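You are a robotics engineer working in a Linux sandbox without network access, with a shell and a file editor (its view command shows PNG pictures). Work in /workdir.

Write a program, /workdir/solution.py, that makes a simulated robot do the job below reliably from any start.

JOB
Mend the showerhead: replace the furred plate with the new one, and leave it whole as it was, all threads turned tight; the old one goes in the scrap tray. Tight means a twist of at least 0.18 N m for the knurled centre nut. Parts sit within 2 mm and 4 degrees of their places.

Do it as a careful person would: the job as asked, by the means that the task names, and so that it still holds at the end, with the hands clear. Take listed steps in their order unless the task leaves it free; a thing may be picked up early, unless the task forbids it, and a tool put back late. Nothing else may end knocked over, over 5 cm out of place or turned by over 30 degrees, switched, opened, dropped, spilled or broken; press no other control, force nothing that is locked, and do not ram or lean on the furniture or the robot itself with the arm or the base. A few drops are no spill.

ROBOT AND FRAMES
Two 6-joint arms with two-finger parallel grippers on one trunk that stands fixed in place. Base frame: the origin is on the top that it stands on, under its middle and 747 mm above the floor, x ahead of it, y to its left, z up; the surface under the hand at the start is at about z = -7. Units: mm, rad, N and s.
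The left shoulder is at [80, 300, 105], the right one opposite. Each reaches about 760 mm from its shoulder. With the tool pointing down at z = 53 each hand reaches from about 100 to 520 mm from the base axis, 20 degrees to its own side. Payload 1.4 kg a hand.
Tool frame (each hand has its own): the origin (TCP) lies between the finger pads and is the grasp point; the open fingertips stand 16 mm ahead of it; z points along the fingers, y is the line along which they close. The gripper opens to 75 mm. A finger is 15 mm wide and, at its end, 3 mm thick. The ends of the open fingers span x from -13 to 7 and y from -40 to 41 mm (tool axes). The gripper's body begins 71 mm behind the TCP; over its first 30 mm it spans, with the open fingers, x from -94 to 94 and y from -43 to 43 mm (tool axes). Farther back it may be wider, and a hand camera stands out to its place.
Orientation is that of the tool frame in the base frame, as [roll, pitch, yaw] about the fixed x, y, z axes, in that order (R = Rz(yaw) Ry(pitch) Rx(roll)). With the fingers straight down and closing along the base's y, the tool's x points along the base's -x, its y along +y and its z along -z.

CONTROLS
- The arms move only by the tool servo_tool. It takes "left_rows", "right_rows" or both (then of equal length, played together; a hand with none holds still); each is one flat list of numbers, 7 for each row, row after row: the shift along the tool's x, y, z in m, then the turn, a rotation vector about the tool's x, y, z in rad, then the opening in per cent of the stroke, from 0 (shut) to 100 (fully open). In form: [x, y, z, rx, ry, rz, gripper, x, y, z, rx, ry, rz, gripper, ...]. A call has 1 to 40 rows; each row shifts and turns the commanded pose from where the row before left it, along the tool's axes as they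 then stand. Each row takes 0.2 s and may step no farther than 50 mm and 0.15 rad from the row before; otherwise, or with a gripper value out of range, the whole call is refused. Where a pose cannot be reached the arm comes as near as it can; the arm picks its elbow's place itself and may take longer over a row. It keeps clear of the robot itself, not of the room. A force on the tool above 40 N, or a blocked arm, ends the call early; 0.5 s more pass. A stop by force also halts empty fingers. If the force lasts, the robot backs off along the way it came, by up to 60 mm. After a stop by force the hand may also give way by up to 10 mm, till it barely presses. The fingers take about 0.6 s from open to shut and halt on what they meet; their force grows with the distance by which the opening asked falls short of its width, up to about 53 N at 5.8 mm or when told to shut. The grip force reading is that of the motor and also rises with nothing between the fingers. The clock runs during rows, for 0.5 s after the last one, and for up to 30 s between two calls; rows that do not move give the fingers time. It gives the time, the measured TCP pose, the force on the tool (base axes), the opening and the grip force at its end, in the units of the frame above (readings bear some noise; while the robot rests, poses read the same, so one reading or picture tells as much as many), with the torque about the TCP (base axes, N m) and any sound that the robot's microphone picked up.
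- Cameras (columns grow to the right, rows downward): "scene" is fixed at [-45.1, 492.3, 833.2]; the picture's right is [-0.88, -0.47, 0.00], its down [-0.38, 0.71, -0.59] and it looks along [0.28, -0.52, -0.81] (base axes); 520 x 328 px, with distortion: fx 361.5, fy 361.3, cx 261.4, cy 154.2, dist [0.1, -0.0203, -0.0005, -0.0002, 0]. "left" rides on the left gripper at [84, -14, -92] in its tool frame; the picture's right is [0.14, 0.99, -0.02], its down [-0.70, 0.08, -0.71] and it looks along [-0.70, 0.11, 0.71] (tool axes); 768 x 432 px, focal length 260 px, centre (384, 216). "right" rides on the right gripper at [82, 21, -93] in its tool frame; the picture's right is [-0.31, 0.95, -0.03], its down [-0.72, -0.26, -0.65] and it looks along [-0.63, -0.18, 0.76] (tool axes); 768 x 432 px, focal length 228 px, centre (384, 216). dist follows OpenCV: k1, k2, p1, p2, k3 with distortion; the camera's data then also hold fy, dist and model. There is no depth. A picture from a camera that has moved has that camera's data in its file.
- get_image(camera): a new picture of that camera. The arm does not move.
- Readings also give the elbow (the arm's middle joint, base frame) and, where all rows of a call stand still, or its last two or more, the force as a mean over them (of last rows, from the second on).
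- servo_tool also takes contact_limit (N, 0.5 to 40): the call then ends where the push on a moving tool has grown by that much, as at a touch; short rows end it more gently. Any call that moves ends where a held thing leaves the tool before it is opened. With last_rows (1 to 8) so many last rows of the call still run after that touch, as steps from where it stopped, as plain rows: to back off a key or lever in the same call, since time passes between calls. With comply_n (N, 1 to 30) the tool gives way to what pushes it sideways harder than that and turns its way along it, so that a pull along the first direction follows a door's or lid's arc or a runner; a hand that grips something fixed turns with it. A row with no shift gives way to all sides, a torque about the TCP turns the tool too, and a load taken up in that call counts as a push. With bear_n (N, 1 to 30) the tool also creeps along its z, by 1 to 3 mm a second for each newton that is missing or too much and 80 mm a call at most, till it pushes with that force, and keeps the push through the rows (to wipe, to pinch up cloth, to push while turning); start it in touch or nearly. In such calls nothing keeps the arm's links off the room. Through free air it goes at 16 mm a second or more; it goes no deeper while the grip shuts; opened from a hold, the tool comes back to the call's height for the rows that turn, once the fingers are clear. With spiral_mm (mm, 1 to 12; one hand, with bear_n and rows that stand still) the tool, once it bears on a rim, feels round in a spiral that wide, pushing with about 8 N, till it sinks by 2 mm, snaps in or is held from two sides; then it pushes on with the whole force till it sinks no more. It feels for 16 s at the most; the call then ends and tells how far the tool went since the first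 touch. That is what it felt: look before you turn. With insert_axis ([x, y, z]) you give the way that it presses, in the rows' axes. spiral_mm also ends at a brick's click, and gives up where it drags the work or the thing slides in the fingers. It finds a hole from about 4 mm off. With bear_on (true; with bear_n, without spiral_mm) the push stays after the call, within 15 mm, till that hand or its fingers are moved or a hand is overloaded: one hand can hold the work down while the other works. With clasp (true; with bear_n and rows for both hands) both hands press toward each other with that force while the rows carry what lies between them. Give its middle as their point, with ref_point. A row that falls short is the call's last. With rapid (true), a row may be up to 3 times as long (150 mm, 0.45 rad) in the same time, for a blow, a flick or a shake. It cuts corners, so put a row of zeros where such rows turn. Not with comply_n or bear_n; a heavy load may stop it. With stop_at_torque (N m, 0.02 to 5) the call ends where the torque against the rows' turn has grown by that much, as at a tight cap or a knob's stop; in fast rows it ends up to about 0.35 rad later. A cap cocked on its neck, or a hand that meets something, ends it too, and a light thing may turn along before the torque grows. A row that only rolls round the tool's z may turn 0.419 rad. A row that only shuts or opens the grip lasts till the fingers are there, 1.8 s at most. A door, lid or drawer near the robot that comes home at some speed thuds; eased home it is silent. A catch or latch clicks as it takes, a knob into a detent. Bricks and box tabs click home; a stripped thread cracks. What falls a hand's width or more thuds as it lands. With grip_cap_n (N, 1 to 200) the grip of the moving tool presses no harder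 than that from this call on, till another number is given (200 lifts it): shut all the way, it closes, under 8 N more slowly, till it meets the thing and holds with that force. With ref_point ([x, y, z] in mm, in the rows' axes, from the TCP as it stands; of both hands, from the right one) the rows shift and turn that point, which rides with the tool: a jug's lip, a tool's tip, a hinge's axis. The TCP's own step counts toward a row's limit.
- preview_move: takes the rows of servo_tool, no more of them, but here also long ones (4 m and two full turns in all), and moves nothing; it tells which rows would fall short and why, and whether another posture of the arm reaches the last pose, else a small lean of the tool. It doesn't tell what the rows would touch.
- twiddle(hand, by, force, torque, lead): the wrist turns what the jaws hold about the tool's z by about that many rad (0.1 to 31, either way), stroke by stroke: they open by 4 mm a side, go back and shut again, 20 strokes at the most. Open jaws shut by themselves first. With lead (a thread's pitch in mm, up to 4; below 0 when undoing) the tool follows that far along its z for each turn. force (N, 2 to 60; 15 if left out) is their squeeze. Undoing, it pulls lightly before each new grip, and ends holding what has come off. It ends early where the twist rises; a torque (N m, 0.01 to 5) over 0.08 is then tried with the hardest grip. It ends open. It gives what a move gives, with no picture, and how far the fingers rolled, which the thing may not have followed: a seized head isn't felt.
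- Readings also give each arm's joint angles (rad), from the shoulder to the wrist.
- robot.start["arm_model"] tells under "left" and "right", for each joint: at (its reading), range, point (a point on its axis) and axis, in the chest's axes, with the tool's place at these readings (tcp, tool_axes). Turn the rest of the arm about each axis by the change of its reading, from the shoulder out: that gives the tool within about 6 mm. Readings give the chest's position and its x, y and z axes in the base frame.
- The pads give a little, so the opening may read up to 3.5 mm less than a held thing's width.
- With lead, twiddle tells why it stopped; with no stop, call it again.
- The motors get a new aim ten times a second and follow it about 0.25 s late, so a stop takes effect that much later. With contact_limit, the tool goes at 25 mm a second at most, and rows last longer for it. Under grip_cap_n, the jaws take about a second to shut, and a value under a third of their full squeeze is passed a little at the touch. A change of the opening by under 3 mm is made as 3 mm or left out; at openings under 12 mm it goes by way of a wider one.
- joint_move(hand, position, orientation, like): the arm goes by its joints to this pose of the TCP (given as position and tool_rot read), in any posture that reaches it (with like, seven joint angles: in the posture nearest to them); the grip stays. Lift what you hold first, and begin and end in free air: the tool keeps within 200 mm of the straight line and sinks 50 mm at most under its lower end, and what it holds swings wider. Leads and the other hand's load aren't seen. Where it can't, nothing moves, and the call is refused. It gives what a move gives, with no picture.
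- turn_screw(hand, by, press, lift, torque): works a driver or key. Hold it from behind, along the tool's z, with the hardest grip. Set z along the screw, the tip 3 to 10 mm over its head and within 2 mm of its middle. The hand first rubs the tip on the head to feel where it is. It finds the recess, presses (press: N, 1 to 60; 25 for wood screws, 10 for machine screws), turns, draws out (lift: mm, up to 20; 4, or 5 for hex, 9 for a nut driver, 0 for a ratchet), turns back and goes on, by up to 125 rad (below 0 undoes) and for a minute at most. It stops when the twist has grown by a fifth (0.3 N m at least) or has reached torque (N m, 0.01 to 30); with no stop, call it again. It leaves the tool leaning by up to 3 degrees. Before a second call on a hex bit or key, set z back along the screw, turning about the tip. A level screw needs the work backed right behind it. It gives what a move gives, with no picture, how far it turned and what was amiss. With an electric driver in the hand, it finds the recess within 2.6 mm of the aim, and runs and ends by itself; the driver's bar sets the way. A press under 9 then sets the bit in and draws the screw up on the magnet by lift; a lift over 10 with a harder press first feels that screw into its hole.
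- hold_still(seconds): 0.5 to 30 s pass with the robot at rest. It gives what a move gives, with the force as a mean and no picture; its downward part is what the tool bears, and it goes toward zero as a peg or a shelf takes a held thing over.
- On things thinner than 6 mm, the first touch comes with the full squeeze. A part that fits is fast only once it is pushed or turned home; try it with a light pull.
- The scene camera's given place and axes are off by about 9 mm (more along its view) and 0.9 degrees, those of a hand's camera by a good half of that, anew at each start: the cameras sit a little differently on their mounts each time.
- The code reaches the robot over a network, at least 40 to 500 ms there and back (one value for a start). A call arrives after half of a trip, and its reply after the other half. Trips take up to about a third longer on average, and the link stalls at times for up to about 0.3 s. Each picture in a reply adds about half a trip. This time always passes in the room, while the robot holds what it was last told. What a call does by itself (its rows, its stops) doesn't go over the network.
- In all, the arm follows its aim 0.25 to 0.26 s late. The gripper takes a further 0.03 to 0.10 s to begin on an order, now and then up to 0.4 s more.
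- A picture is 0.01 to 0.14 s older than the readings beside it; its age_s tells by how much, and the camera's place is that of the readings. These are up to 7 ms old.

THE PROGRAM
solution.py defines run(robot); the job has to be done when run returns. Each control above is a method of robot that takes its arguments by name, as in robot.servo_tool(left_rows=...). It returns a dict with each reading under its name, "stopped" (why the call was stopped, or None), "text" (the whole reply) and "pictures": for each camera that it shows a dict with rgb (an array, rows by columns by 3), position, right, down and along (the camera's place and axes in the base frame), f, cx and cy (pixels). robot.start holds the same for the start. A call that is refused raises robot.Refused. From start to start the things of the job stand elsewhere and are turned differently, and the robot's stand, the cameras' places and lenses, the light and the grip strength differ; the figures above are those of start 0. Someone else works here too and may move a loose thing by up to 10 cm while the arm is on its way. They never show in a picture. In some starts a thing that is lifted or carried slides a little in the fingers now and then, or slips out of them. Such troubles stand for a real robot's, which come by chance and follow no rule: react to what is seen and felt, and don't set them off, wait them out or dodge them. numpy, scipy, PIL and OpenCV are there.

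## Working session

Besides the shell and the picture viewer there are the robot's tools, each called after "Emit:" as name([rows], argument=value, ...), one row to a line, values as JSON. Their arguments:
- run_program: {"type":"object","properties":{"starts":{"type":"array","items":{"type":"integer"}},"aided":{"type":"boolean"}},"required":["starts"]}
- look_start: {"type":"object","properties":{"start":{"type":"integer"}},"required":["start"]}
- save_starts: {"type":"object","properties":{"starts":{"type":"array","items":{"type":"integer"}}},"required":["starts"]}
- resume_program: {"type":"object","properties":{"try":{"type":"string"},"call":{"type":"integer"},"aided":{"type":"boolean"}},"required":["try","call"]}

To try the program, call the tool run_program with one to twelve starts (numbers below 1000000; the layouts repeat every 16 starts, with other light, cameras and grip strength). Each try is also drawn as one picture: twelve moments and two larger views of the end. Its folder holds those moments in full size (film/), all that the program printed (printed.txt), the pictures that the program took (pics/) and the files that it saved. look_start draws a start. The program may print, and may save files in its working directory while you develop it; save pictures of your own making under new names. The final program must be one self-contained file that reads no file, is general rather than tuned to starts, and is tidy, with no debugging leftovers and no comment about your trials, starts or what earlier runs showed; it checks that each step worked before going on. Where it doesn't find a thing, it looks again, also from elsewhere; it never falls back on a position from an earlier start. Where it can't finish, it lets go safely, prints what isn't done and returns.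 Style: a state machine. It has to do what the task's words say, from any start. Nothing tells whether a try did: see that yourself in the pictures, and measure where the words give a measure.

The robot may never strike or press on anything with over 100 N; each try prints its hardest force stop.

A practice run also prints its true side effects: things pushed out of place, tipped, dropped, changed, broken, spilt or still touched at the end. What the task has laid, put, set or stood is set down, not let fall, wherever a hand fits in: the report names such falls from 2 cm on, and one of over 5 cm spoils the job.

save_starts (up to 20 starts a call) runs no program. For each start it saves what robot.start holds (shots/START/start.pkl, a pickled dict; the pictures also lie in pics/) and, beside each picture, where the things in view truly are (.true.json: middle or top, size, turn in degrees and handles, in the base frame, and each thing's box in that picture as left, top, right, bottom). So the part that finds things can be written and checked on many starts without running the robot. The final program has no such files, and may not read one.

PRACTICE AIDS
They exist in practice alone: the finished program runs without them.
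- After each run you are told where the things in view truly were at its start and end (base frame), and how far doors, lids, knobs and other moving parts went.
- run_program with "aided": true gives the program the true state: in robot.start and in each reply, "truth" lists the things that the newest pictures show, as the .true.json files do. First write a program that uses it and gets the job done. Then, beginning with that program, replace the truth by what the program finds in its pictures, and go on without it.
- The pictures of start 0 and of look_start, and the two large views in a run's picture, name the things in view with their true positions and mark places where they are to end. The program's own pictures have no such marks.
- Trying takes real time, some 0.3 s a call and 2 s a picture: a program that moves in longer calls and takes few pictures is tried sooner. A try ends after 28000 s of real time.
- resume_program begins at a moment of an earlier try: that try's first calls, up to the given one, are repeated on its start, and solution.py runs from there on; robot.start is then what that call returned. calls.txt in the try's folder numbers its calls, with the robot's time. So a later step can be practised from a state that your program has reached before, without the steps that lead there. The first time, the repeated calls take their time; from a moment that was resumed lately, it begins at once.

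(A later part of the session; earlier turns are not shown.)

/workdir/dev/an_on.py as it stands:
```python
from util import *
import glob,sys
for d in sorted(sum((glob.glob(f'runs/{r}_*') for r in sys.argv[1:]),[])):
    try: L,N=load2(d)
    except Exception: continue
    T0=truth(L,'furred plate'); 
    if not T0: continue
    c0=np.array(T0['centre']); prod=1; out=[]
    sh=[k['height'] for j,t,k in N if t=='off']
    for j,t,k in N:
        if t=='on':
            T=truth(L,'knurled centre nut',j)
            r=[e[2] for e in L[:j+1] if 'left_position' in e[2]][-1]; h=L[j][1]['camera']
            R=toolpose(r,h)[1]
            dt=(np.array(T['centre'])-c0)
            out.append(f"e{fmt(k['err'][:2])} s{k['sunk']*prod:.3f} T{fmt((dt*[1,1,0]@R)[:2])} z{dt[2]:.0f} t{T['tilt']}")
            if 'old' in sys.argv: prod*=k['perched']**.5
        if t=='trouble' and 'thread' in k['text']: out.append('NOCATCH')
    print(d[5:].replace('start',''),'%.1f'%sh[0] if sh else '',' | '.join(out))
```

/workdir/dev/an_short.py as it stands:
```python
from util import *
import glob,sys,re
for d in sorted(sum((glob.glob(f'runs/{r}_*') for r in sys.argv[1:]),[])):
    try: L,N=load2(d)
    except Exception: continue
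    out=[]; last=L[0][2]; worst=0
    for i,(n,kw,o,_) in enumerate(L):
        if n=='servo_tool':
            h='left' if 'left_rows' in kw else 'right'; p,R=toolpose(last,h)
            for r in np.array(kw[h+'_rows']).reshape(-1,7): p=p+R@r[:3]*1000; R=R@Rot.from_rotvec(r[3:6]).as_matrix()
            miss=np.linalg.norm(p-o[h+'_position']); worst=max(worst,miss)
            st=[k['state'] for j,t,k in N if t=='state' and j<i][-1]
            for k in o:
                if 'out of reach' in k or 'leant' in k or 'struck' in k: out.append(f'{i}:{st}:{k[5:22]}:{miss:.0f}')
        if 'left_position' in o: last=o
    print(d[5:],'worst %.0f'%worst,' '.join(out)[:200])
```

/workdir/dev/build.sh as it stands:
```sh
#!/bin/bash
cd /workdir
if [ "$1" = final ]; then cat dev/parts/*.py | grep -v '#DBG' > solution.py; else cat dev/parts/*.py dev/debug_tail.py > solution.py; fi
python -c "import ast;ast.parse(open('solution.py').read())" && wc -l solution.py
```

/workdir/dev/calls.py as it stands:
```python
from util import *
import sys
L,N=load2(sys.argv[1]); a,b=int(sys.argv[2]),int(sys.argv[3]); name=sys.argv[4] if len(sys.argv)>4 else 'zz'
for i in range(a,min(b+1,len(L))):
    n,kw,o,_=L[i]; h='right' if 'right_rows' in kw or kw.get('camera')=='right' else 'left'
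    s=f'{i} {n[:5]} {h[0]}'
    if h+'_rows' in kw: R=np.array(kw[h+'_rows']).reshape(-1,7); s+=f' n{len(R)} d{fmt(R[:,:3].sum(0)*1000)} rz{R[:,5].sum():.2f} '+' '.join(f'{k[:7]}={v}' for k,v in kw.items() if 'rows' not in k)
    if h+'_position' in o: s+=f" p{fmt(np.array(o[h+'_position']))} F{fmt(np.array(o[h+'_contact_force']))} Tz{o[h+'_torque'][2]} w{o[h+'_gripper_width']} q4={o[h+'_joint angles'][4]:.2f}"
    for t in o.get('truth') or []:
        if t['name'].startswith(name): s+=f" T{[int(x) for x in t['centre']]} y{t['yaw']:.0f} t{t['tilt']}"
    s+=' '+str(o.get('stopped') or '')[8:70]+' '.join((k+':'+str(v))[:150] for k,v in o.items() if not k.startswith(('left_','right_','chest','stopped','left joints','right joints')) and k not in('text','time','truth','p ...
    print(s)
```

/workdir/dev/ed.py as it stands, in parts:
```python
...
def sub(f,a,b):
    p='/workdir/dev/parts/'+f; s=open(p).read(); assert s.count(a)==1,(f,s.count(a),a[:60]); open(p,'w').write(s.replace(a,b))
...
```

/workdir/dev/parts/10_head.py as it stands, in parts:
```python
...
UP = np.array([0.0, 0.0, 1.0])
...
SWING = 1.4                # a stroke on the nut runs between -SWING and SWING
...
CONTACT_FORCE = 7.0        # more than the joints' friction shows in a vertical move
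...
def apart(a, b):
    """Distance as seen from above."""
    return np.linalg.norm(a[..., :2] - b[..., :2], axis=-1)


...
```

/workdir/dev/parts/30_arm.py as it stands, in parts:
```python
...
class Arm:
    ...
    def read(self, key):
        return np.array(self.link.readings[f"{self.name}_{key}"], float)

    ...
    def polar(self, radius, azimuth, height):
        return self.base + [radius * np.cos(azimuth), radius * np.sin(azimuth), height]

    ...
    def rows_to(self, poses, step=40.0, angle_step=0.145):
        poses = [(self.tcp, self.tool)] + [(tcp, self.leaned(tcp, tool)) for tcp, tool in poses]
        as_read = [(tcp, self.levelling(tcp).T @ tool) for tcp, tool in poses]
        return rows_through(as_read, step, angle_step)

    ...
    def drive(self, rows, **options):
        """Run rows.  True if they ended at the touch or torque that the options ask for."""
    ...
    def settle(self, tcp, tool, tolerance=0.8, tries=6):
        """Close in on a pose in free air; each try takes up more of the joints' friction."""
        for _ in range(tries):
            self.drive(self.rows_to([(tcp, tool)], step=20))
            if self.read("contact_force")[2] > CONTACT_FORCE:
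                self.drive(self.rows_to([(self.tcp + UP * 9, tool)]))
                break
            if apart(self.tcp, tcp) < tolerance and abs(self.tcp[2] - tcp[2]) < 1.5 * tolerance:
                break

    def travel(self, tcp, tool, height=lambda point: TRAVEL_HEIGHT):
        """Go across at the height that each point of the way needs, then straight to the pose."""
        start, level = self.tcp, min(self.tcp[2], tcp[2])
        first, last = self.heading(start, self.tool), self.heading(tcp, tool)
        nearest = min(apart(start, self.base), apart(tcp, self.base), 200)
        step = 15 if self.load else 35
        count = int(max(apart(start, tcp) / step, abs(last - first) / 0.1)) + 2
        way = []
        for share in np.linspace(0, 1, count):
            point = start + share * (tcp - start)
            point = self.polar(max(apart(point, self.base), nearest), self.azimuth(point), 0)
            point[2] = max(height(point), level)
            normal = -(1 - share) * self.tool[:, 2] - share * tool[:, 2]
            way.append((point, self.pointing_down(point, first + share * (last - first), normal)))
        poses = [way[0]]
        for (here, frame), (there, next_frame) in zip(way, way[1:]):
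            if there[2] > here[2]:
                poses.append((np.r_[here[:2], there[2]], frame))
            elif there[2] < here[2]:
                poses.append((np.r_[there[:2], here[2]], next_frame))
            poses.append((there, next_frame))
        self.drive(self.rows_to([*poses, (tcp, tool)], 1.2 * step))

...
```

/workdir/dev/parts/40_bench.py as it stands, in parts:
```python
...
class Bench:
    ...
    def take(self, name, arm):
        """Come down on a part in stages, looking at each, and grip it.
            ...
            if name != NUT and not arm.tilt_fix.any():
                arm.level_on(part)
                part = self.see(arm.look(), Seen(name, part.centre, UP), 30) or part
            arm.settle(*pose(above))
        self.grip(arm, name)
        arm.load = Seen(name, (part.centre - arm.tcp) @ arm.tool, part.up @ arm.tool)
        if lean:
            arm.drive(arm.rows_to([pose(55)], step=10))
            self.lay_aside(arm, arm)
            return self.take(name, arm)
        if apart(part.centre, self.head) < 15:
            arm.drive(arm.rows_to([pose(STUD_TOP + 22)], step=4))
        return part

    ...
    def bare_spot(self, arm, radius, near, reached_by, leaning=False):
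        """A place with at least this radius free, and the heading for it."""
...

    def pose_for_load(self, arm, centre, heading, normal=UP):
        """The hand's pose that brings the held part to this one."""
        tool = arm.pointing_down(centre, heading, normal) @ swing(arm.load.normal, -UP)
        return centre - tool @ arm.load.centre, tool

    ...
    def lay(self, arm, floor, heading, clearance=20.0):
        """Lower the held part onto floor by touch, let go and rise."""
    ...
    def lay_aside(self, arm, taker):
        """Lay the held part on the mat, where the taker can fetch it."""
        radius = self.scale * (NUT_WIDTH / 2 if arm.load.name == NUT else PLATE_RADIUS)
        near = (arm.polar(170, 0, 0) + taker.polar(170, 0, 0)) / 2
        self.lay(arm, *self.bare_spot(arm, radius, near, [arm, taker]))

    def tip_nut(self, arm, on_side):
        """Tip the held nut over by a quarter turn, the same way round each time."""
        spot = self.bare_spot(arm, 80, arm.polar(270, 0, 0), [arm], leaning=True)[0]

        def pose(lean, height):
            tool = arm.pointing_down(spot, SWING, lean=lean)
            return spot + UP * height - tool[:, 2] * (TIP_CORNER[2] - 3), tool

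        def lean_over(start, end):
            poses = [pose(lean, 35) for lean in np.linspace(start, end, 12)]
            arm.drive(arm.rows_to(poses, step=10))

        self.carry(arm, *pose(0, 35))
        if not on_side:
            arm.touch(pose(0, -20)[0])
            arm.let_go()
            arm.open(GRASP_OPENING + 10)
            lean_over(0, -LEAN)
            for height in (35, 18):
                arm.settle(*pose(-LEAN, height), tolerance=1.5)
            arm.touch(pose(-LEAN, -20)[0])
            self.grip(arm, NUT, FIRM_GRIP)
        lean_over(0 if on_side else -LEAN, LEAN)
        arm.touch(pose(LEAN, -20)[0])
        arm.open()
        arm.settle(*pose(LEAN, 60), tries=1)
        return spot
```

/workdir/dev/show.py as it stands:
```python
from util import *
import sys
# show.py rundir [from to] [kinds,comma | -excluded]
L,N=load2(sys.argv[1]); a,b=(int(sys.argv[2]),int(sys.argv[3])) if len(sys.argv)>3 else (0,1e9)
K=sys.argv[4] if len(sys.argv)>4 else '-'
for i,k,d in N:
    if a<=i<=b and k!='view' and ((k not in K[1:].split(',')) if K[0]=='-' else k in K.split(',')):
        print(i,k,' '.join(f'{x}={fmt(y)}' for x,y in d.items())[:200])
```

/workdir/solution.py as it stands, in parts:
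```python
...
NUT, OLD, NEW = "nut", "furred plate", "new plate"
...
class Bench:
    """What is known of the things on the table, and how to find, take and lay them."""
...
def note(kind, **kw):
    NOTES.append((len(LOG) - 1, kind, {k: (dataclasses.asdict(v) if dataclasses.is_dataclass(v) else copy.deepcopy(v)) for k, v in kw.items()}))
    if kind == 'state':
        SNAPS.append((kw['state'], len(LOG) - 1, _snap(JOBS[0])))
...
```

```bash
cd /workdir/dev && python - <<'E'
from ed import *
sub('30_arm.py','''        nearest = min(apart(start, self.base), apart(tcp, self.base), 200)
''','''        nearest = np.clip(min(apart(start, self.base), apart(tcp, self.base)), 140, 200)
''')
sub('30_arm.py','''        for _ in range(tries):
            self.drive(self.rows_to([(tcp, tool)], step=20))
            if self.read("contact_force")[2] > CONTACT_FORCE:
                self.drive(self.rows_to([(self.tcp + UP * 9, tool)]))
                break
''','''        strain = np.zeros(3)
        for _ in range(tries):
            self.drive(self.rows_to([(tcp, tool)], step=20))
            strain += tcp - self.tcp
            if self.read("contact_force")[2] > CONTACT_FORCE:
                self.drive(self.rows_to([(self.tcp + np.r_[-0.8 * strain[:2], 9], tool)]))
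                break
''')
sub('40_bench.py','''            self.lay_aside(arm, arm)
            return self.take(name, arm)
''','''            self.lay(arm, self.leaning_spot(arm), SWING)
            return self.take(name, arm)
''')
sub('40_bench.py','''    def pose_for_load(self''','''    def leaning_spot(self, arm):
        """A place with room for a hand that leans either way at the heading SWING."""
        return self.bare_spot(arm, 80, arm.polar(270, 0, 0), [arm], leaning=True)[0]

    def pose_for_load(self''')
sub('40_bench.py','''        spot = self.bare_spot(arm, 80, arm.polar(270, 0, 0), [arm], leaning=True)[0]

        def pose(lean''','''        spot = self.leaning_spot(arm)

        def pose(lean''')
E
cat t_room.py; cd ..; python dev/t_room.py 2>&1 | tail -20 | cut -c1-170
```

```text
from util import *
from mont import mont
import glob,types
S=lib(); ap=S.apart
done={}
for d in sorted(glob.glob('runs/029_*')+glob.glob('runs/03[02]_*')): done[int(d.split('start')[1])%16]=d
ims=[]
for k in sorted(done):
    d=done[k]; sn=[x for x in pickle.load(open(d+'/snaps.pkl','rb')) if x[0]=='TAKE_NUT'][-1][2][1]
    b=S.Bench([]); b.bare=sn['bare'][1]; b.head=head=sn['head'][1]; base=np.array([60,300.,0])
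    arm=types.SimpleNamespace(base=base,load=S.Seen('nut',0,0),clear_heading=lambda p:0)
    out=[]; im=cv2.cvtColor(np.uint8(b.bare)*120,cv2.COLOR_GRAY2BGR); px=lambda p:(int((p[1]+700)/5),int((p[0]+50)/5))
    for pl,col in((head,(0,255,0)),(sn['first_place'][1],(0,0,255))):
        b.parts={'a':S.Seen('a',head,0),'b':S.Seen('b',pl,0)}
        s=b.bare_spot(arm,80,base+[270,0,0],[arm],True)[0]; x=-S.turn(S.UP*1.4)@(s-base)/ap(s,base)
        out.append('%s room%3d head%3d r%3d|'%(s[:2].astype(int),b.room_on_mat(arm,True)[px(s)[::-1]],ap(s,head),ap(s,base)))
        cv2.circle(im,px(s),2,col,-1); cv2.line(im,px(s+175*x),px(s-145*x),col); cv2.circle(im,px(pl),9,col,1)
    print(k,*out); cv2.putText(im,str(k),(2,14),0,.5,(0,255,255)); ims.append(im)
mont(ims,'dev/m1.png',4,1.3)
0 [345 385] room149 head280 r297| [190 535] room149 head420 r268|
1 [190 525] room145 head322 r259| [125 560] room114 head379 r268|
2 [345 385] room139 head252 r297| [195 565] room127 head422 r297|
3 [255 415] room148 head274 r226| [175 535] room148 head405 r261|
4 [260 360] room130 head200 r208| [185 545] room134 head392 r275|
5 [305 350] room149 head280 r250| [185 535] room148 head491 r266|
6 [340 330] room150 head296 r281| [265 440] room127 head389 r248|
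7 [275 290] room151 head234 r215| [265 300] room150 head248 r205|
8 [320 330] room150 head286 r261| [185 545] room141 head521 r275|
9 [315 380] room150 head298 r267| [315 380] room150 head298 r267|
10 [330 320] room150 head292 r270| [330 320] room150 head292 r270|
11 [280 280] room150 head228 r220| [340 400] room136 head331 r297|
12 [155 545] room135 head504 r262| [155 545] room135 head504 r262|
13 [330 305] room151 head288 r270| [280 425] room131 head413 r253|
14 [330 325] room150 head292 r271| [245 440] room141 head414 r232|
15 [295 405] room150 head287 r257| [295 405] room150 head287 r257|
```

```bash
cd /workdir && cat > dev/x_near.py <<'E'
PLAN = {}
_approach, _lay = Bench.approach_for, Bench.lay
def _approach2(self, arm, part):
    if not PLAN:
        k = int(abs(self.head[0]) * 1000) % 3
        PLAN.update({NEW: [(150, 290), (152, 320), (152, 275)][k], NUT: [(145, 330), None, None][k], 'next': None})
    if PLAN.get(part.name) and part.upright and arm is self.fitter and apart(part.centre, self.head) > 100 and apart(part.centre, arm.base) < 380:
        PLAN['next'] = PLAN[part.name]; PLAN[part.name] = None; note('tag', tag='own placement', at=PLAN['next'])
        return (0.6 if apart(part.centre, self.head) > 175 else 1.2), 0.6
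    PLAN['next'] = None
    return _approach(self, arm, part)
def _lay2(self, arm, *a, **k):
    p = PLAN.get('next')
    if p:
        PLAN['next'] = None
        return _lay(self, arm, np.r_[p, self.table], 0.6)
    return _lay(self, arm, *a, **k)
Bench.approach_for, Bench.lay = _approach2, _lay2
E
dev/build.sh && cat dev/x_near.py >> solution.py && python dev/smoke.py | tail -3
```

```text
1598 solution.py
undefined set()
replayed 61
```

Emit:
run_program(starts=[640003,640004,50008,50009,50010,50011,50012,50013,50014,50015,50016,50020], aided=true)

```text
start 640003: the program ran to its end; ended at 770 s after 529 calls; force stops 0; side effects: none; picture: runs/041_start640003/film.png
truly, at the start (base frame, mm): new plate middle [294.0, 317.0, 3.0], turned -78.0 degrees; knurled centre nut middle [272.0, 139.0, 78.0], turned 16.0 degrees; furred plate middle [272.0, 139.0, 59.0], turned -96.0 degrees; scrap tray top [287.0, -231.0, -3.0], turned -89.0 degrees; leaflet middle [512.0, 188.0, 126.0], turned -91.0 degrees; scrap tray middle [287.0, -231.0, 6.0], turned -89.0 degrees; polishing cloth middle [554.0, -451.0, 3.0], turned -102.0 degrees; cream cleaner middle [627.0, 580.0, 102.0], turned -34.0 degrees; cream cleaner flip lid middle [626.0, 580.0, 216.0], turned to -0.0 degrees (shut 0.0, open 150.0)
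truly, at the end (base frame, mm): new plate middle [272.0, 139.0, 59.0], turned -32.0 degrees; knurled centre nut middle [272.0, 139.0, 76.0], turned 51.0 degrees; furred plate middle [286.0, -237.0, 7.0], turned 83.0 degrees; scrap tray top [287.0, -231.0, -3.0], turned -89.0 degrees; scrap tray middle [287.0, -231.0, 6.0], turned -89.0 degrees; polishing cloth middle [554.0, -451.0, 3.0], turned -102.0 degrees; leaflet middle [512.0, 188.0, 126.0], turned -91.0 degrees; cream cleaner flip lid middle [626.0, 580.0, 216.0], turned to -0.0 degrees (shut 0.0, open 150.0); cream cleaner middle [627.0, 580.0, 102.0], turned -34.0 degrees
truly, parts that move: cream cleaner flip lid turns from 0 (shut) to 150 (open) degrees: -0 at the start, -0 to -0 on the way, -0 at the end
The showerhead is mended.

start 640004: the program ran to its end; ended at 966 s after 692 calls; force stops 0; side effects: none; picture: runs/041_start640004/film.png
truly, at the start (base frame, mm): new plate middle [208.0, 326.0, 2.0], turned -18.0 degrees; knurled centre nut middle [398.0, 218.0, 78.0], turned -105.0 degrees; furred plate middle [398.0, 218.0, 59.0], turned -105.0 degrees; scrap tray top [232.0, -110.0, -4.0], turned -114.0 degrees; polishing cloth middle [585.0, -412.0, 2.0], turned -111.0 degrees; scrap tray middle [232.0, -110.0, 5.0], turned -114.0 degrees; leaflet middle [624.0, 19.0, 128.0], turned -99.0 degrees
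truly, at the end (base frame, mm): new plate middle [398.0, 218.0, 59.0], turned 116.0 degrees; knurled centre nut middle [398.0, 218.0, 78.0], turned -33.0 degrees; furred plate middle [234.0, -113.0, 6.0], turned 51.0 degrees; scrap tray top [232.0, -110.0, -4.0], turned -114.0 degrees; scrap tray middle [232.0, -110.0, 5.0], turned -114.0 degrees; polishing cloth middle [585.0, -412.0, 2.0], turned -111.0 degrees
Trouble while taking the new plate: the fingers did not close on the new plate.
The showerhead is mended.

start 50008: the program ran to its end; ended at 863 s after 460 calls; force stops 0; side effects: none; picture: runs/041_start50008/film.png
truly, at the start (base frame, mm): new plate middle [305.0, 233.0, 1.0], turned -109.0 degrees; knurled centre nut middle [332.0, 44.0, 71.0], turned 135.0 degrees; furred plate middle [332.0, 44.0, 53.0], turned -80.0 degrees; scrap tray top [370.0, -342.0, -4.0], turned -49.0 degrees; scrap tray middle [370.0, -342.0, 4.0], turned -49.0 degrees; cream cleaner middle [547.0, 596.0, 92.0], turned -91.0 degrees; leaflet middle [602.0, -21.0, 115.0], turned -66.0 degrees; polishing cloth middle [760.0, -445.0, 2.0], turned -86.0 degrees
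truly, at the end (base frame, mm): new plate middle [332.0, 44.0, 53.0], turned -57.0 degrees; knurled centre nut middle [332.0, 44.0, 70.0], turned -72.0 degrees; furred plate middle [367.0, -341.0, 5.0], turned 94.0 degrees; scrap tray top [370.0, -342.0, -4.0], turned -49.0 degrees; scrap tray middle [370.0, -342.0, 4.0], turned -49.0 degrees
truly, parts that move: cream cleaner flip lid turns from 0 (shut) to 150 (open) degrees: -0 at the start, -0 to -0 on the way, -0 at the end
Trouble while taking the new plate: the new plate is not where it was.
The showerhead is mended.

start 50009: the program ran to its end; ended at 828 s after 578 calls; force stops 1, the hardest at 43 N; side effects: none; picture: runs/041_start50009/film.png
truly, at the start (base frame, mm): new plate middle [165.0, -6.0, 2.0], turned 7.0 degrees; knurled centre nut middle [299.0, 79.0, 83.0], turned -107.0 degrees; furred plate middle [299.0, 79.0, 62.0], turned -75.0 degrees; scrap tray top [340.0, -311.0, -4.0], turned -75.0 degrees; scrap tray middle [340.0, -311.0, 4.0], turned -75.0 degrees; leaflet middle [561.0, 42.0, 120.0], turned -69.0 degrees; cream cleaner middle [479.0, 594.0, 89.0], turned -41.0 degrees; polishing cloth middle [771.0, -382.0, 2.0], turned -81.0 degrees
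truly, at the end (base frame, mm): new plate middle [298.0, 80.0, 62.0], turned 116.0 degrees; knurled centre nut middle [299.0, 79.0, 82.0], turned 72.0 degrees; furred plate middle [337.0, -313.0, 6.0], turned 85.0 degrees; scrap tray top [340.0, -311.0, -4.0], turned -75.0 degrees; scrap tray middle [340.0, -311.0, 4.0], turned -75.0 degrees; cream cleaner middle [479.0, 594.0, 89.0], turned -41.0 degrees
truly, parts that move: cream cleaner flip lid turns from 0 (shut) to 150 (open) degrees: -0 at the start, -0 to -0 on the way, -0 at the end
Trouble while taking the new plate: the left arm was stopped in row 4 (left hand): the force on the tool passed its limit at 43 N (the readings are from after the stop); the commanded pose is now the measured one.
The showerhead is mended.

start 50010: the program ran to its end; ended at 971 s after 573 calls; force stops 0; side effects: none; picture: runs/041_start50010/film.png
truly, at the start (base frame, mm): new plate middle [149.0, 156.0, 4.0], turned -71.0 degrees; knurled centre nut middle [339.0, 22.0, 80.0], turned -115.0 degrees; furred plate middle [339.0, 22.0, 60.0], turned -93.0 degrees; scrap tray top [324.0, -347.0, -2.0], turned -118.0 degrees; scrap tray middle [324.0, -347.0, 6.0], turned -118.0 degrees; leaflet middle [574.0, 7.0, 136.0], turned -94.0 degrees; polishing cloth middle [652.0, -553.0, 4.0], turned -99.0 degrees; cream cleaner middle [708.0, 551.0, 99.0], turned -24.0 degrees; cream cleaner flip lid middle [708.0, 551.0, 210.0], turned to -0.0 degrees (shut 0.0, open 150.0)
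truly, at the end (base frame, mm): new plate middle [339.0, 23.0, 60.0], turned 69.0 degrees; knurled centre nut middle [339.0, 22.0, 78.0], turned -57.0 degrees; furred plate middle [320.0, -350.0, 8.0], turned 87.0 degrees; scrap tray top [324.0, -347.0, -2.0], turned -118.0 degrees; scrap tray middle [324.0, -347.0, 6.0], turned -118.0 degrees
truly, parts that move: cream cleaner flip lid turns from 0 (shut) to 150 (open) degrees: -0 at the start, -0 to -0 on the way, -0 at the end
The showerhead is mended.

start 50011: the program ran to its end; ended at 1072 s after 691 calls; force stops 0; side effects: none; picture: runs/041_start50011/film.png
truly, at the start (base frame, mm): new plate middle [250.0, 211.0, 2.0], turned -3.0 degrees; knurled centre nut middle [371.0, 72.0, 73.0], turned 90.0 degrees; furred plate middle [371.0, 72.0, 55.0], turned -100.0 degrees; scrap tray middle [264.0, -253.0, 6.0], turned -126.0 degrees; leaflet middle [580.0, -28.0, 130.0], turned -104.0 degrees; polishing cloth middle [614.0, -533.0, 3.0], turned -106.0 degrees
truly, at the end (base frame, mm): new plate middle [370.0, 72.0, 55.0], turned 113.0 degrees; knurled centre nut middle [371.0, 72.0, 72.0], turned -50.0 degrees; furred plate middle [265.0, -254.0, 6.0], turned 91.0 degrees; scrap tray middle [264.0, -253.0, 6.0], turned -126.0 degrees; polishing cloth middle [614.0, -533.0, 3.0], turned -106.0 degrees
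Trouble while taking the nut: the nut slipped out of the fingers.
Trouble while taking the nut: the nut does not lie as it was last seen.
The showerhead is mended.

start 50012: the program ran to its end; ended at 870 s after 529 calls; force stops 0; side effects: none; picture: runs/041_start50012/film.png
truly, at the start (base frame, mm): new plate middle [235.0, -196.0, 5.0], turned -87.0 degrees; knurled centre nut middle [347.0, 77.0, 84.0], turned -122.0 degrees; furred plate middle [347.0, 77.0, 64.0], turned -102.0 degrees; scrap tray top [391.0, 362.0, -2.0], turned -109.0 degrees; scrap tray middle [391.0, 362.0, 8.0], turned -109.0 degrees; leaflet middle [564.0, -152.0, 124.0], turned -83.0 degrees; polishing cloth middle [559.0, -547.0, 4.0], turned -108.0 degrees; cream cleaner middle [795.0, 434.0, 99.0], turned -86.0 degrees; cream cleaner flip lid middle [795.0, 434.0, 209.0], turned to -0.0 degrees (shut 0.0, open 150.0)
truly, at the end (base frame, mm): new plate middle [347.0, 78.0, 64.0], turned 74.0 degrees; knurled centre nut middle [347.0, 77.0, 83.0], turned -68.0 degrees; furred plate middle [387.0, 366.0, 9.0], turned -138.0 degrees; scrap tray top [391.0, 362.0, -2.0], turned -109.0 degrees; scrap tray middle [391.0, 362.0, 8.0], turned -109.0 degrees; polishing cloth middle [559.0, -547.0, 4.0], turned -108.0 degrees
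truly, parts that move: cream cleaner flip lid turns from 0 (shut) to 150 (open) degrees: -0 at the start, -0 to -0 on the way, -0 at the end
Trouble while taking the new plate: the new plate does not lie as it was last seen.
The showerhead is mended.

start 50013: the program ran to its end; ended at 784 s after 545 calls; force stops 0; side effects: none; picture: runs/041_start50013/film.png
truly, at the start (base frame, mm): new plate middle [299.0, 190.0, 8.0], turned 25.0 degrees; knurled centre nut middle [360.0, 25.0, 82.0], turned 74.0 degrees; furred plate middle [360.0, 25.0, 62.0], turned -94.0 degrees; scrap tray top [358.0, -305.0, 2.0], turned -88.0 degrees; scrap tray middle [358.0, -305.0, 11.0], turned -88.0 degrees; leaflet middle [660.0, 4.0, 131.0], turned -82.0 degrees; polishing cloth middle [663.0, -554.0, 8.0], turned -100.0 degrees
truly, at the end (base frame, mm): new plate middle [360.0, 26.0, 62.0], turned 137.0 degrees; knurled centre nut middle [360.0, 25.0, 80.0], turned -92.0 degrees; furred plate middle [350.0, -309.0, 12.0], turned 103.0 degrees; scrap tray top [358.0, -305.0, 2.0], turned -88.0 degrees; scrap tray middle [358.0, -305.0, 11.0], turned -88.0 degrees
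Trouble while taking the furred plate: the furred plate does not lie as it was last seen.
The showerhead is mended.

start 50014: the program ran to its end; ended at 871 s after 538 calls; force stops 0; side effects: none; picture: runs/041_start50014/film.png
truly, at the start (base frame, mm): new plate middle [284.0, 190.0, 4.0], turned 28.0 degrees; knurled centre nut middle [323.0, 28.0, 78.0], turned -92.0 degrees; furred plate middle [323.0, 28.0, 59.0], turned -104.0 degrees; scrap tray top [268.0, -300.0, -2.0], turned -68.0 degrees; scrap tray middle [268.0, -300.0, 6.0], turned -68.0 degrees; polishing cloth middle [518.0, -597.0, 4.0], turned -110.0 degrees; leaflet middle [599.0, -11.0, 132.0], turned -104.0 degrees; cream cleaner middle [729.0, 437.0, 98.0], turned -131.0 degrees; cream cleaner flip lid middle [729.0, 437.0, 208.0], turned to -0.0 degrees (shut 0.0, open 150.0)
truly, at the end (base frame, mm): new plate middle [323.0, 29.0, 59.0], turned 16.0 degrees; knurled centre nut middle [323.0, 28.0, 77.0], turned -103.0 degrees; furred plate middle [265.0, -300.0, 8.0], turned 75.0 degrees; scrap tray top [268.0, -300.0, -2.0], turned -68.0 degrees; scrap tray middle [268.0, -300.0, 6.0], turned -68.0 degrees; polishing cloth middle [518.0, -597.0, 4.0], turned -110.0 degrees
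truly, parts that move: cream cleaner flip lid turns from 0 (shut) to 150 (open) degrees: -0 at the start, -0 to -0 on the way, -0 at the end
The showerhead is mended.

start 50015: the program ran to its end; ended at 885 s after 551 calls; force stops 0; side effects: none; picture: runs/041_start50015/film.png
truly, at the start (base frame, mm): new plate middle [199.0, 216.0, 8.0], turned 71.0 degrees; knurled centre nut middle [351.0, 128.0, 78.0], turned -89.0 degrees; furred plate middle [351.0, 128.0, 61.0], turned -89.0 degrees; scrap tray top [375.0, -232.0, 3.0], turned -116.0 degrees; scrap tray middle [375.0, -232.0, 12.0], turned -116.0 degrees; leaflet middle [604.0, 102.0, 128.0], turned -79.0 degrees; polishing cloth middle [704.0, -419.0, 9.0], turned -95.0 degrees
truly, at the end (base frame, mm): new plate middle [350.0, 128.0, 61.0], turned 163.0 degrees; knurled centre nut middle [351.0, 128.0, 78.0], turned -2.0 degrees; furred plate middle [370.0, -237.0, 12.0], turned 100.0 degrees; scrap tray top [375.0, -232.0, 3.0], turned -116.0 degrees; scrap tray middle [375.0, -232.0, 12.0], turned -116.0 degrees
The showerhead is mended.

start 50016: the program ran to its end; ended at 1025 s after 627 calls; force stops 0; side effects: none; picture: runs/041_start50016/film.png
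truly, at the start (base frame, mm): new plate middle [214.0, 308.0, 3.0], turned -82.0 degrees; knurled centre nut middle [253.0, 119.0, 77.0], turned -91.0 degrees; furred plate middle [253.0, 119.0, 58.0], turned -83.0 degrees; scrap tray top [239.0, -238.0, -3.0], turned -117.0 degrees; scrap tray middle [239.0, -238.0, 5.0], turned -117.0 degrees; polishing cloth middle [657.0, -396.0, 3.0], turned -89.0 degrees; leaflet middle [548.0, 10.0, 136.0], turned -92.0 degrees; cream cleaner middle [496.0, 650.0, 95.0], turned -58.0 degrees; cream cleaner flip lid middle [496.0, 650.0, 202.0], turned to -0.0 degrees (shut 0.0, open 150.0)
truly, at the end (base frame, mm): new plate middle [253.0, 119.0, 58.0], turned -36.0 degrees; knurled centre nut middle [253.0, 119.0, 76.0], turned 13.0 degrees; furred plate middle [239.0, -244.0, 7.0], turned 98.0 degrees; scrap tray top [239.0, -238.0, -3.0], turned -117.0 degrees; scrap tray middle [239.0, -238.0, 5.0], turned -117.0 degrees; cream cleaner flip lid middle [496.0, 650.0, 202.0], turned to -0.0 degrees (shut 0.0, open 150.0); cream cleaner middle [496.0, 650.0, 95.0], turned -58.0 degrees
truly, parts that move: cream cleaner flip lid turns from 0 (shut) to 150 (open) degrees: -0 at the start, -0 to -0 on the way, -0 at the end
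Trouble while taking the new plate: the new plate does not lie as it was last seen.
The showerhead is mended.

start 50020: the program ran to its end; ended at 828 s after 485 calls; force stops 0; side effects: none; picture: runs/041_start50020/film.png
truly, at the start (base frame, mm): new plate middle [208.0, 326.0, 2.0], turned -18.0 degrees; knurled centre nut middle [398.0, 218.0, 78.0], turned -105.0 degrees; furred plate middle [398.0, 218.0, 59.0], turned -105.0 degrees; scrap tray top [232.0, -110.0, -4.0], turned -114.0 degrees; polishing cloth middle [585.0, -412.0, 2.0], turned -111.0 degrees; scrap tray middle [232.0, -110.0, 5.0], turned -114.0 degrees; leaflet middle [624.0, 19.0, 128.0], turned -99.0 degrees
truly, at the end (base frame, mm): new plate middle [397.0, 218.0, 59.0], turned 34.0 degrees; knurled centre nut middle [398.0, 218.0, 78.0], turned -34.0 degrees; furred plate middle [233.0, -110.0, 6.0], turned 53.0 degrees; scrap tray top [232.0, -110.0, -4.0], turned -114.0 degrees; scrap tray middle [232.0, -110.0, 5.0], turned -114.0 degrees; polishing cloth middle [585.0, -412.0, 2.0], turned -111.0 degrees
Trouble while taking the new plate: the new plate does not lie as it was last seen.
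The showerhead is mended.
```

```bash
cd /workdir
python dev/an_short.py 041 | cut -c1-220; python dev/an_on.py 041 | cut -c1-250; for d in runs/041_*; do echo == $d $(python dev/show.py $d 0 9999 approach,tag | grep -v "lean=0$" | cut -c1-70); done; python dev/show.py runs/041_start50009 260 420 trouble,approach,tag,lay,spot,see | cut -c1-150
```

```text
041_start50008 worst 14 
041_start50009 worst 61 
041_start50010 worst 20 
041_start50011 worst 62 
041_start50012 worst 18 
041_start50013 worst 11 
041_start50014 worst 17 317:TAKE_NEW:hand out of reach:2 339:TAKE_NEW:hand out of reach:14 340:TAKE_NEW:hand out of reach:14 341:TAKE_NEW:hand out of reach:14 342:TAKE_NEW:hand out of reach:13
041_start50015 worst 19 
041_start50016 worst 16 
041_start50020 worst 101 45:SURVEY:hand out of reach:28 49:SURVEY:hand out of reach:101
041_start640003 worst 16 
041_start640004 worst 77 40:SURVEY:hand out of reach:29 44:SURVEY:hand out of reach:77 353:TAKE_NEW:hand out of reach:16 354:TAKE_NEW:hand out of reach:16 355:TAKE_NEW:hand out of reach:16 356:TAKE_NEW:hand out of reach:
041_50008 35.2 e[0.26 0.43] s1.013 T[0.00 0.00] z23 t0
041_50009 37.5 e[0.35 -0.93] s1.002 T[0.00 0.00] z28 t0
041_50010 37.2 e[0.02 -0.90] s1.008 T[0.00 0.00] z26 t0
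041_50011 35.4 e[-0.98 -0.58] s1.003 T[0.00 0.00] z24 t0
041_50012 37.7 e[-0.71 -0.59] s1.015 T[0.00 0.00] z29 t0
041_50013 35.5 e[-0.41 -0.74] s1.003 T[0.00 0.00] z25 t0
041_50014 36.1 e[-0.51 -0.59] s1.008 T[0.00 0.00] z25 t0
041_50015 34.8 e[-1.2 -0.5] s1.001 T[0.00 0.00] z23 t0
041_50016 37.9 e[-3.5 -8.3] s1.024 T[-2.5 -8.2] z28 t0 | e[-1.0 7.3] s1.028 T[0.4 7.8] z28 t2 | e[-0.54 -0.87] s1.004 T[0.00 0.00] z27 t0
041_50020 37.1 e[-4.0 0.7] s1.047 T[-1.8 0.8] z29 t1 | e[-4.0 -0.2] s1.043 T[-0.92 0.39] z29 t1 | e[-0.40 -0.92] s1.007 T[0.00 0.00] z27 t0
041_640003 36.1 e[0.41 0.14] s1.004 T[0.00 0.00] z24 t0
041_640004 37.8 e[-2.4 -1.3] s1.022 T[-0.8 -1.8] z29 t1 | e[0.52 -0.08] s0.995 T[0.00 0.00] z27 t0
== runs/041_start50008 268 tag tag=own placement at=(152 320)
== runs/041_start50009 275 tag tag=own placement at=(150 290) 323 tag tag=own placement at=(145 330) 394 approach heading=0.6 lean=0.4
== runs/041_start50010 264 tag tag=own placement at=(152 320) 323 approach heading=0.6 lean=0.4
== runs/041_start50011 291 tag tag=own placement at=(150 290) 364 approach heading=0.6 lean=0.4 440 tag tag=own placement at=(145 330) 511 approach heading=0.6 lean=0.4
== runs/041_start50012 318 tag tag=own placement at=(152 275)
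== runs/041_start50013 258 tag tag=own placement at=(152 275) 322 approach heading=0.6 lean=0.4
== runs/041_start50014 282 tag tag=own placement at=(152 320)
== runs/041_start50015 264 tag tag=own placement at=(152 320) 339 approach heading=0.6 lean=0.4
== runs/041_start50016 298 tag tag=own placement at=(150 290) 346 tag tag=own placement at=(145 330) 414 approach heading=0.6 lean=0.4
== runs/041_start50020 265 tag tag=own placement at=(152 275)
== runs/041_start640003 255 tag tag=own placement at=(152 320) 325 approach heading=0.6 lean=0.4
== runs/041_start640004 275 tag tag=own placement at=(152 275) 348 approach heading=1.2 lean=0.4 433 approach heading=0.6 lean=0.65
269 lay name=furred plate touched=True err=[1.5 -0.1 0.3]
274 see name=furred plate seen={furred plate [336.1 -315.4 -0.6] [0.02 0.02 1.00] 0.972} near=[336.3 -313.1 1.0]
275 tag tag=own placement at=(150 290)
279 see name=new plate seen={new plate [160.3 -9.6 -1.4] [0.00 -0.04 1.00] 1} near=[179.9 -3.3 -3.3]
282 see name=new plate seen={new plate [159.1 -8.0 -2.7] [0.01 -0.05 1.00] 1} near=[160.3 -9.6 -1.4]
283 trouble text=the left arm was stopped in row 4 (left hand): the force on the tool passed its limit at 43 N (the readings are from after the stop);
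284 approach heading=0 lean=0
287 see name=new plate seen={new plate [159.2 -5.5 -1.2] [-0.01 0.00 1.00] 0.972} near=[159.1 -8.0 -2.7]
291 see name=new plate seen={new plate [161.1 -6.6 -1.0] [-0.00 0.01 1.00] 0.903} near=[159.2 -5.5 -1.2]
294 see name=new plate seen={new plate [161.1 -6.4 -1.3] [-0.00 0.01 1.00] 0.819} near=[161.1 -6.6 -1.0]
323 tag tag=own placement at=(145 330)
327 see name=nut seen={nut [262.0 299.7 16.5] [0.00 0.00 1.00] 0.763} near=[260.3 300.1 6.5]
331 see name=nut seen={nut [261.5 298.7 16.5] [0.00 0.00 1.00] 0.681} near=[262.0 299.7 16.5]
335 see name=nut seen={nut [260.5 299.3 14.4] [0.00 0.00 1.00] 0.739} near=[261.5 298.7 16.5]
341 spot spot=[315.0 380.0 -9.8] room=151 heading=0
354 lay name=nut touched=True err=[-5.6 -6.3 2.0]
394 approach heading=0.6 lean=0.4
398 see name=nut seen={nut [139.6 322.7 14.7] [0.00 0.00 1.00] 0.684} near=[139.2 323.6 9.6]
401 see name=nut seen={nut [139.2 322.0 10.6] [0.00 0.00 1.00] 0.661} near=[139.6 322.7 14.7]
406 see name=nut seen={nut [138.7 322.8 9.2] [0.00 0.00 1.00] 0.705} near=[139.2 322.0 10.6]
411 spot spot=[315.0 380.0 -9.8] room=151 heading=0
```

```bash
cd /workdir && python dev/show.py runs/041_start50016 440 540 state,on,load,grip | cut -c1-150; a=$(python dev/show.py runs/041_start50016 0 9999 state | grep START_NUT | head -1 | cut -d' ' -f1); python dev/calls.py runs/041_start50016 $a $((a+42)) knu | cut -c1-150
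```

```text
466 grip name=nut width=32.6 force=22
466 state state=START_NUT
468 load load={nut [0.4 0.4 2.0] [-0.01 0.01 -1.00] 1} q=0.755
472 load load={nut [0.4 0.4 2.3] [-0.01 0.01 -1.00] 1} q=0.745
487 load load={nut [-0.2 0.5 2.2] [-0.01 0.01 -1.00] 1} q=0.784
487 on err=[-3.5 -8.3 -0.1] sunk=1.02 perched=1.01
500 load load={nut [-0.9 0.4 1.3] [-0.01 0.01 -1.00] 1} q=0.747
500 on err=[-1.0 7.3 0.4] sunk=1.03 perched=1.01
512 load load={nut [-1.1 -0.1 2.2] [-0.01 0.01 -1.00] 1} q=0.717
512 on err=[-0.54 -0.87 0.02] sunk=1 perched=0.99
518 state state=TIGHTEN
523 grip name=nut width=32.6 force=22
528 grip name=nut width=32.3 force=22
535 grip name=nut width=32.3 force=22
540 grip name=nut width=32.6 force=22
466 servo l n2 d[0.00 0.00 0.00] rz0.00 grip_ca=22.0 p[346.1 386.1 8.8] F[-3.8 -0.2 2.0] Tz0.0 w32.6 q4=0.91 T[345, 387, 1] y18 t0 
467 servo l n28 d[203.2 -189.5 -108.2] rz-0.36  p[260.5 123.2 108.1] F[-0.9 1.6 -0.9] Tz-0.02 w32.6 q4=1.20 T[260, 123, 99] y39 t4 
468 get_i l T[260, 123, 99] y39 t4 
469 servo l n1 d[6.7 0.6 2.7] rz-0.00  p[256.0 121.0 104.3] F[-3.7 4.1 -2.6] Tz0.01 w32.6 q4=1.25 T[255, 121, 95] y39 t1 
470 servo l n1 d[1.7 -0.5 -0.9] rz0.00  p[255.2 120.0 105.3] F[-2.0 2.0 -0.5] Tz-0.02 w32.6 q4=1.25 T[255, 120, 96] y39 t1 
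471 servo l n1 d[0.48 -0.19 0.14] rz0.00  p[255.4 118.9 105.6] F[0.80 0.10 0.20] Tz0.01 w32.6 q4=1.25 T[254, 120, 96] y39 t1 
472 get_i l T[254, 120, 96] y39 t1 
473 servo l n1 d[0.7 0.9 5.1] rz0.00  p[256.3 118.3 104.2] F[1.5 0.3 0.6] Tz0.03 w32.6 q4=1.24 T[255, 119, 95] y39 t1 
474 servo l n1 d[1.0 1.9 3.7] rz0.00  p[253.6 118.8 98.8] F[2.4 -0.1 1.0] Tz0.02 w32.6 q4=1.23 T[253, 120, 90] y39 t1 
475 servo l n1 d[-0.8 -0.1 -1.7] rz-0.00  p[253.5 118.9 98.8] F[0.80 0.40 0.80] Tz0.0 w32.6 q4=1.23 T[253, 120, 90] y39 t1 
476 servo l n1 d[-0.9 -0.3 2.3] rz-0.00  p[253.8 118.5 98.3] F[1.9 -1.0 1.7] Tz0.0 w32.6 q4=1.22 T[253, 119, 89] y39 t1 
477 servo l n1 d[-0.9 0.2 1.8] rz-0.00  p[255.0 119.5 97.0] F[-1.2 -1.3 2.2] Tz0.04 w32.6 q4=1.22 T[253, 119, 88] y39 t1 
478 servo l n1 d[0.70 0.19 0.47] rz0.00  p[253.7 120.1 95.8] F[1.3 -1.8 1.7] Tz0.0 w32.6 q4=1.22 T[252, 120, 87] y39 t1 
479 servo l n1 d[0.0 -1.1 -0.7] rz0.00  p[253.6 120.0 95.7] F[-1.00 -0.30 -0.30] Tz0.04 w32.6 q4=1.22 T[252, 120, 87] y39 t1 
480 servo l n1 d[-0.1 -1.0 -0.8] rz0.00  p[253.4 119.9 95.7] F[-2.3 1.0 -1.3] Tz0.04 w32.6 q4=1.22 T[252, 120, 87] y39 t1 
481 servo l n1 d[-0.2 -0.8 4.0] rz0.00  p[259.9 114.1 94.8] F[0.10 -0.60 0.80] Tz0.01 w32.6 q4=1.18 T[260, 114, 86] y37 t2 
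482 servo l n1 d[0.2 1.5 4.0] rz0.01  p[259.4 113.8 94.4] F[-2.3 2.2 2.2] Tz0.06 w32.6 q4=1.20 T[260, 114, 86] y37 t1 
483 servo l n1 d[0.2 1.4 4.0] rz0.00  p[259.9 113.5 94.5] F[0.5 0.2 5.0] Tz0.01 w32.6 q4=1.20 T[260, 114, 86] y37 t1 
484 servo l n1 d[0.2 1.4 4.0] rz-0.00  p[259.6 113.5 94.3] F[-0.7 1.7 6.4] Tz-0.02 w32.6 q4=1.20 T[260, 114, 86] y37 t1 
485 servo l n1 d[0.2 1.4 4.0] rz-0.00  p[259.8 113.5 94.1] F[0.5 0.0 9.3] Tz-0.01 w32.6 q4=1.20 T[260, 114, 86] y37 t1 
486 servo l n1 d[0.0 0.0 -7.4] rz0.00  p[259.3 113.9 94.3] F[-1.0 0.9 4.3] Tz-0.04 w32.6 q4=1.21 T[260, 114, 86] y37 t0 
487 get_i l T[260, 114, 86] y37 t0 
488 servo l n1 d[2.3 8.7 -2.8] rz-0.00  p[255.5 115.9 94.7] F[3.1 -1.8 5.8] Tz-0.03 w32.6 q4=1.22 T[256, 116, 86] y37 t1 
489 servo l n1 d[0.5 4.8 -2.5] rz0.00  p[252.1 119.1 92.3] F[2.8 -2.8 2.2] Tz-0.01 w32.6 q4=1.22 T[253, 119, 85] y38 t0 
490 servo l n1 d[-0.3 0.3 -5.0] rz0.00  p[252.3 119.3 92.6] F[4.8 -3.6 -0.7] Tz-0.06 w32.6 q4=1.22 T[253, 119, 85] y38 t0 
491 servo l n1 d[-0.0 0.2 -4.7] rz0.00  p[247.5 123.4 95.6] F[0.8 0.1 -1.6] Tz0.06 w32.6 q4=1.24 T[248, 124, 88] y38 t1 
492 servo l n1 d[-1.3 -6.0 -1.9] rz0.00  p[244.1 127.1 96.8] F[-1.7 1.5 -3.0] Tz0.05 w32.6 q4=1.26 T[244, 128, 89] y38 t2 
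493 servo l n1 d[-0.2 -1.7 3.9] rz-0.00  p[247.2 124.2 97.1] F[1.3 0.2 1.0] Tz0.02 w32.6 q4=1.25 T[247, 126, 89] y37 t2 
494 servo l n1 d[-0.2 -1.6 3.9] rz-0.00  p[248.1 124.0 94.4] F[-1.3 0.5 -0.8] Tz-0.02 w32.6 q4=1.24 T[248, 125, 87] y37 t2 
495 servo l n1 d[-0.2 -1.6 3.9] rz-0.00  p[247.9 123.6 93.7] F[-3.4 2.4 1.8] Tz0.02 w32.6 q4=1.25 T[248, 125, 86] y37 t2 
496 servo l n1 d[-0.2 -1.6 3.9] rz-0.00  p[248.0 123.2 93.7] F[-2.2 3.1 3.6] Tz-0.01 w32.6 q4=1.25 T[248, 125, 86] y37 t3 
497 servo l n1 d[-0.2 -1.7 3.9] rz-0.00  p[248.3 123.2 93.5] F[-1.6 1.2 6.6] Tz-0.05 w32.6 q4=1.25 T[248, 125, 86] y37 t3 
498 servo l n1 d[-0.2 -1.7 3.9] rz-0.00  p[248.5 123.1 93.3] F[1.3 0.8 10.5] Tz-0.01 w32.6 q4=1.25 T[248, 125, 86] y37 t2 
499 servo l n1 d[-0.0 0.5 -8.4] rz0.00  p[248.5 123.1 93.7] F[-2.0 1.7 2.3] Tz-0.05 w32.6 q4=1.25 T[248, 125, 86] y38 t2 
500 get_i l T[248, 125, 86] y38 t2 
501 servo l n1 d[-0.2 -6.6 -3.4] rz-0.00  p[254.1 117.0 93.7] F[2.0 0.6 1.2] Tz-0.04 w32.6 q4=1.22 T[254, 118, 86] y35 t2 
502 servo l n1 d[0.5 1.5 -3.0] rz0.00  p[253.7 117.4 92.8] F[3.0 -0.3 0.7] Tz-0.03 w32.6 q4=1.21 T[253, 119, 85] y35 t0 
503 servo l n1 d[0.4 1.0 -3.9] rz0.00  p[253.7 117.5 93.0] F[3.3 -1.7 1.3] Tz-0.01 w32.6 q4=1.21 T[253, 119, 85] y34 t0 
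504 servo l n1 d[0.5 0.9 -3.7] rz0.00  p[253.5 117.6 93.4] F[2.4 -1.0 -0.3] Tz-0.04 w32.6 q4=1.20 T[253, 119, 85] y34 t0 
505 servo l n1 d[0.4 0.6 -3.3] rz-0.00  p[252.4 117.5 98.7] F[0.3 -0.2 -1.9] Tz0.01 w32.6 q4=1.21 T[252, 118, 90] y34 t1 
506 servo l n1 d[-0.3 -0.0 4.0] rz-0.00  p[254.2 116.5 98.2] F[1.2 -0.7 1.1] Tz0.03 w32.6 q4=1.20 T[254, 117, 90] y34 t1 
507 servo l n1 d[0.2 1.1 4.0] rz0.00  p[253.3 116.8 95.7] F[0.6 -0.9 1.2] Tz0.02 w32.6 q4=1.19 T[253, 117, 88] y34 t1 
508 servo l n1 d[-0.1 0.6 4.0] rz-0.00  p[254.2 118.3 93.6] F[0.3 -0.8 3.3] Tz0.05 w32.6 q4=1.19 T[254, 119, 86] y43 t5 
```

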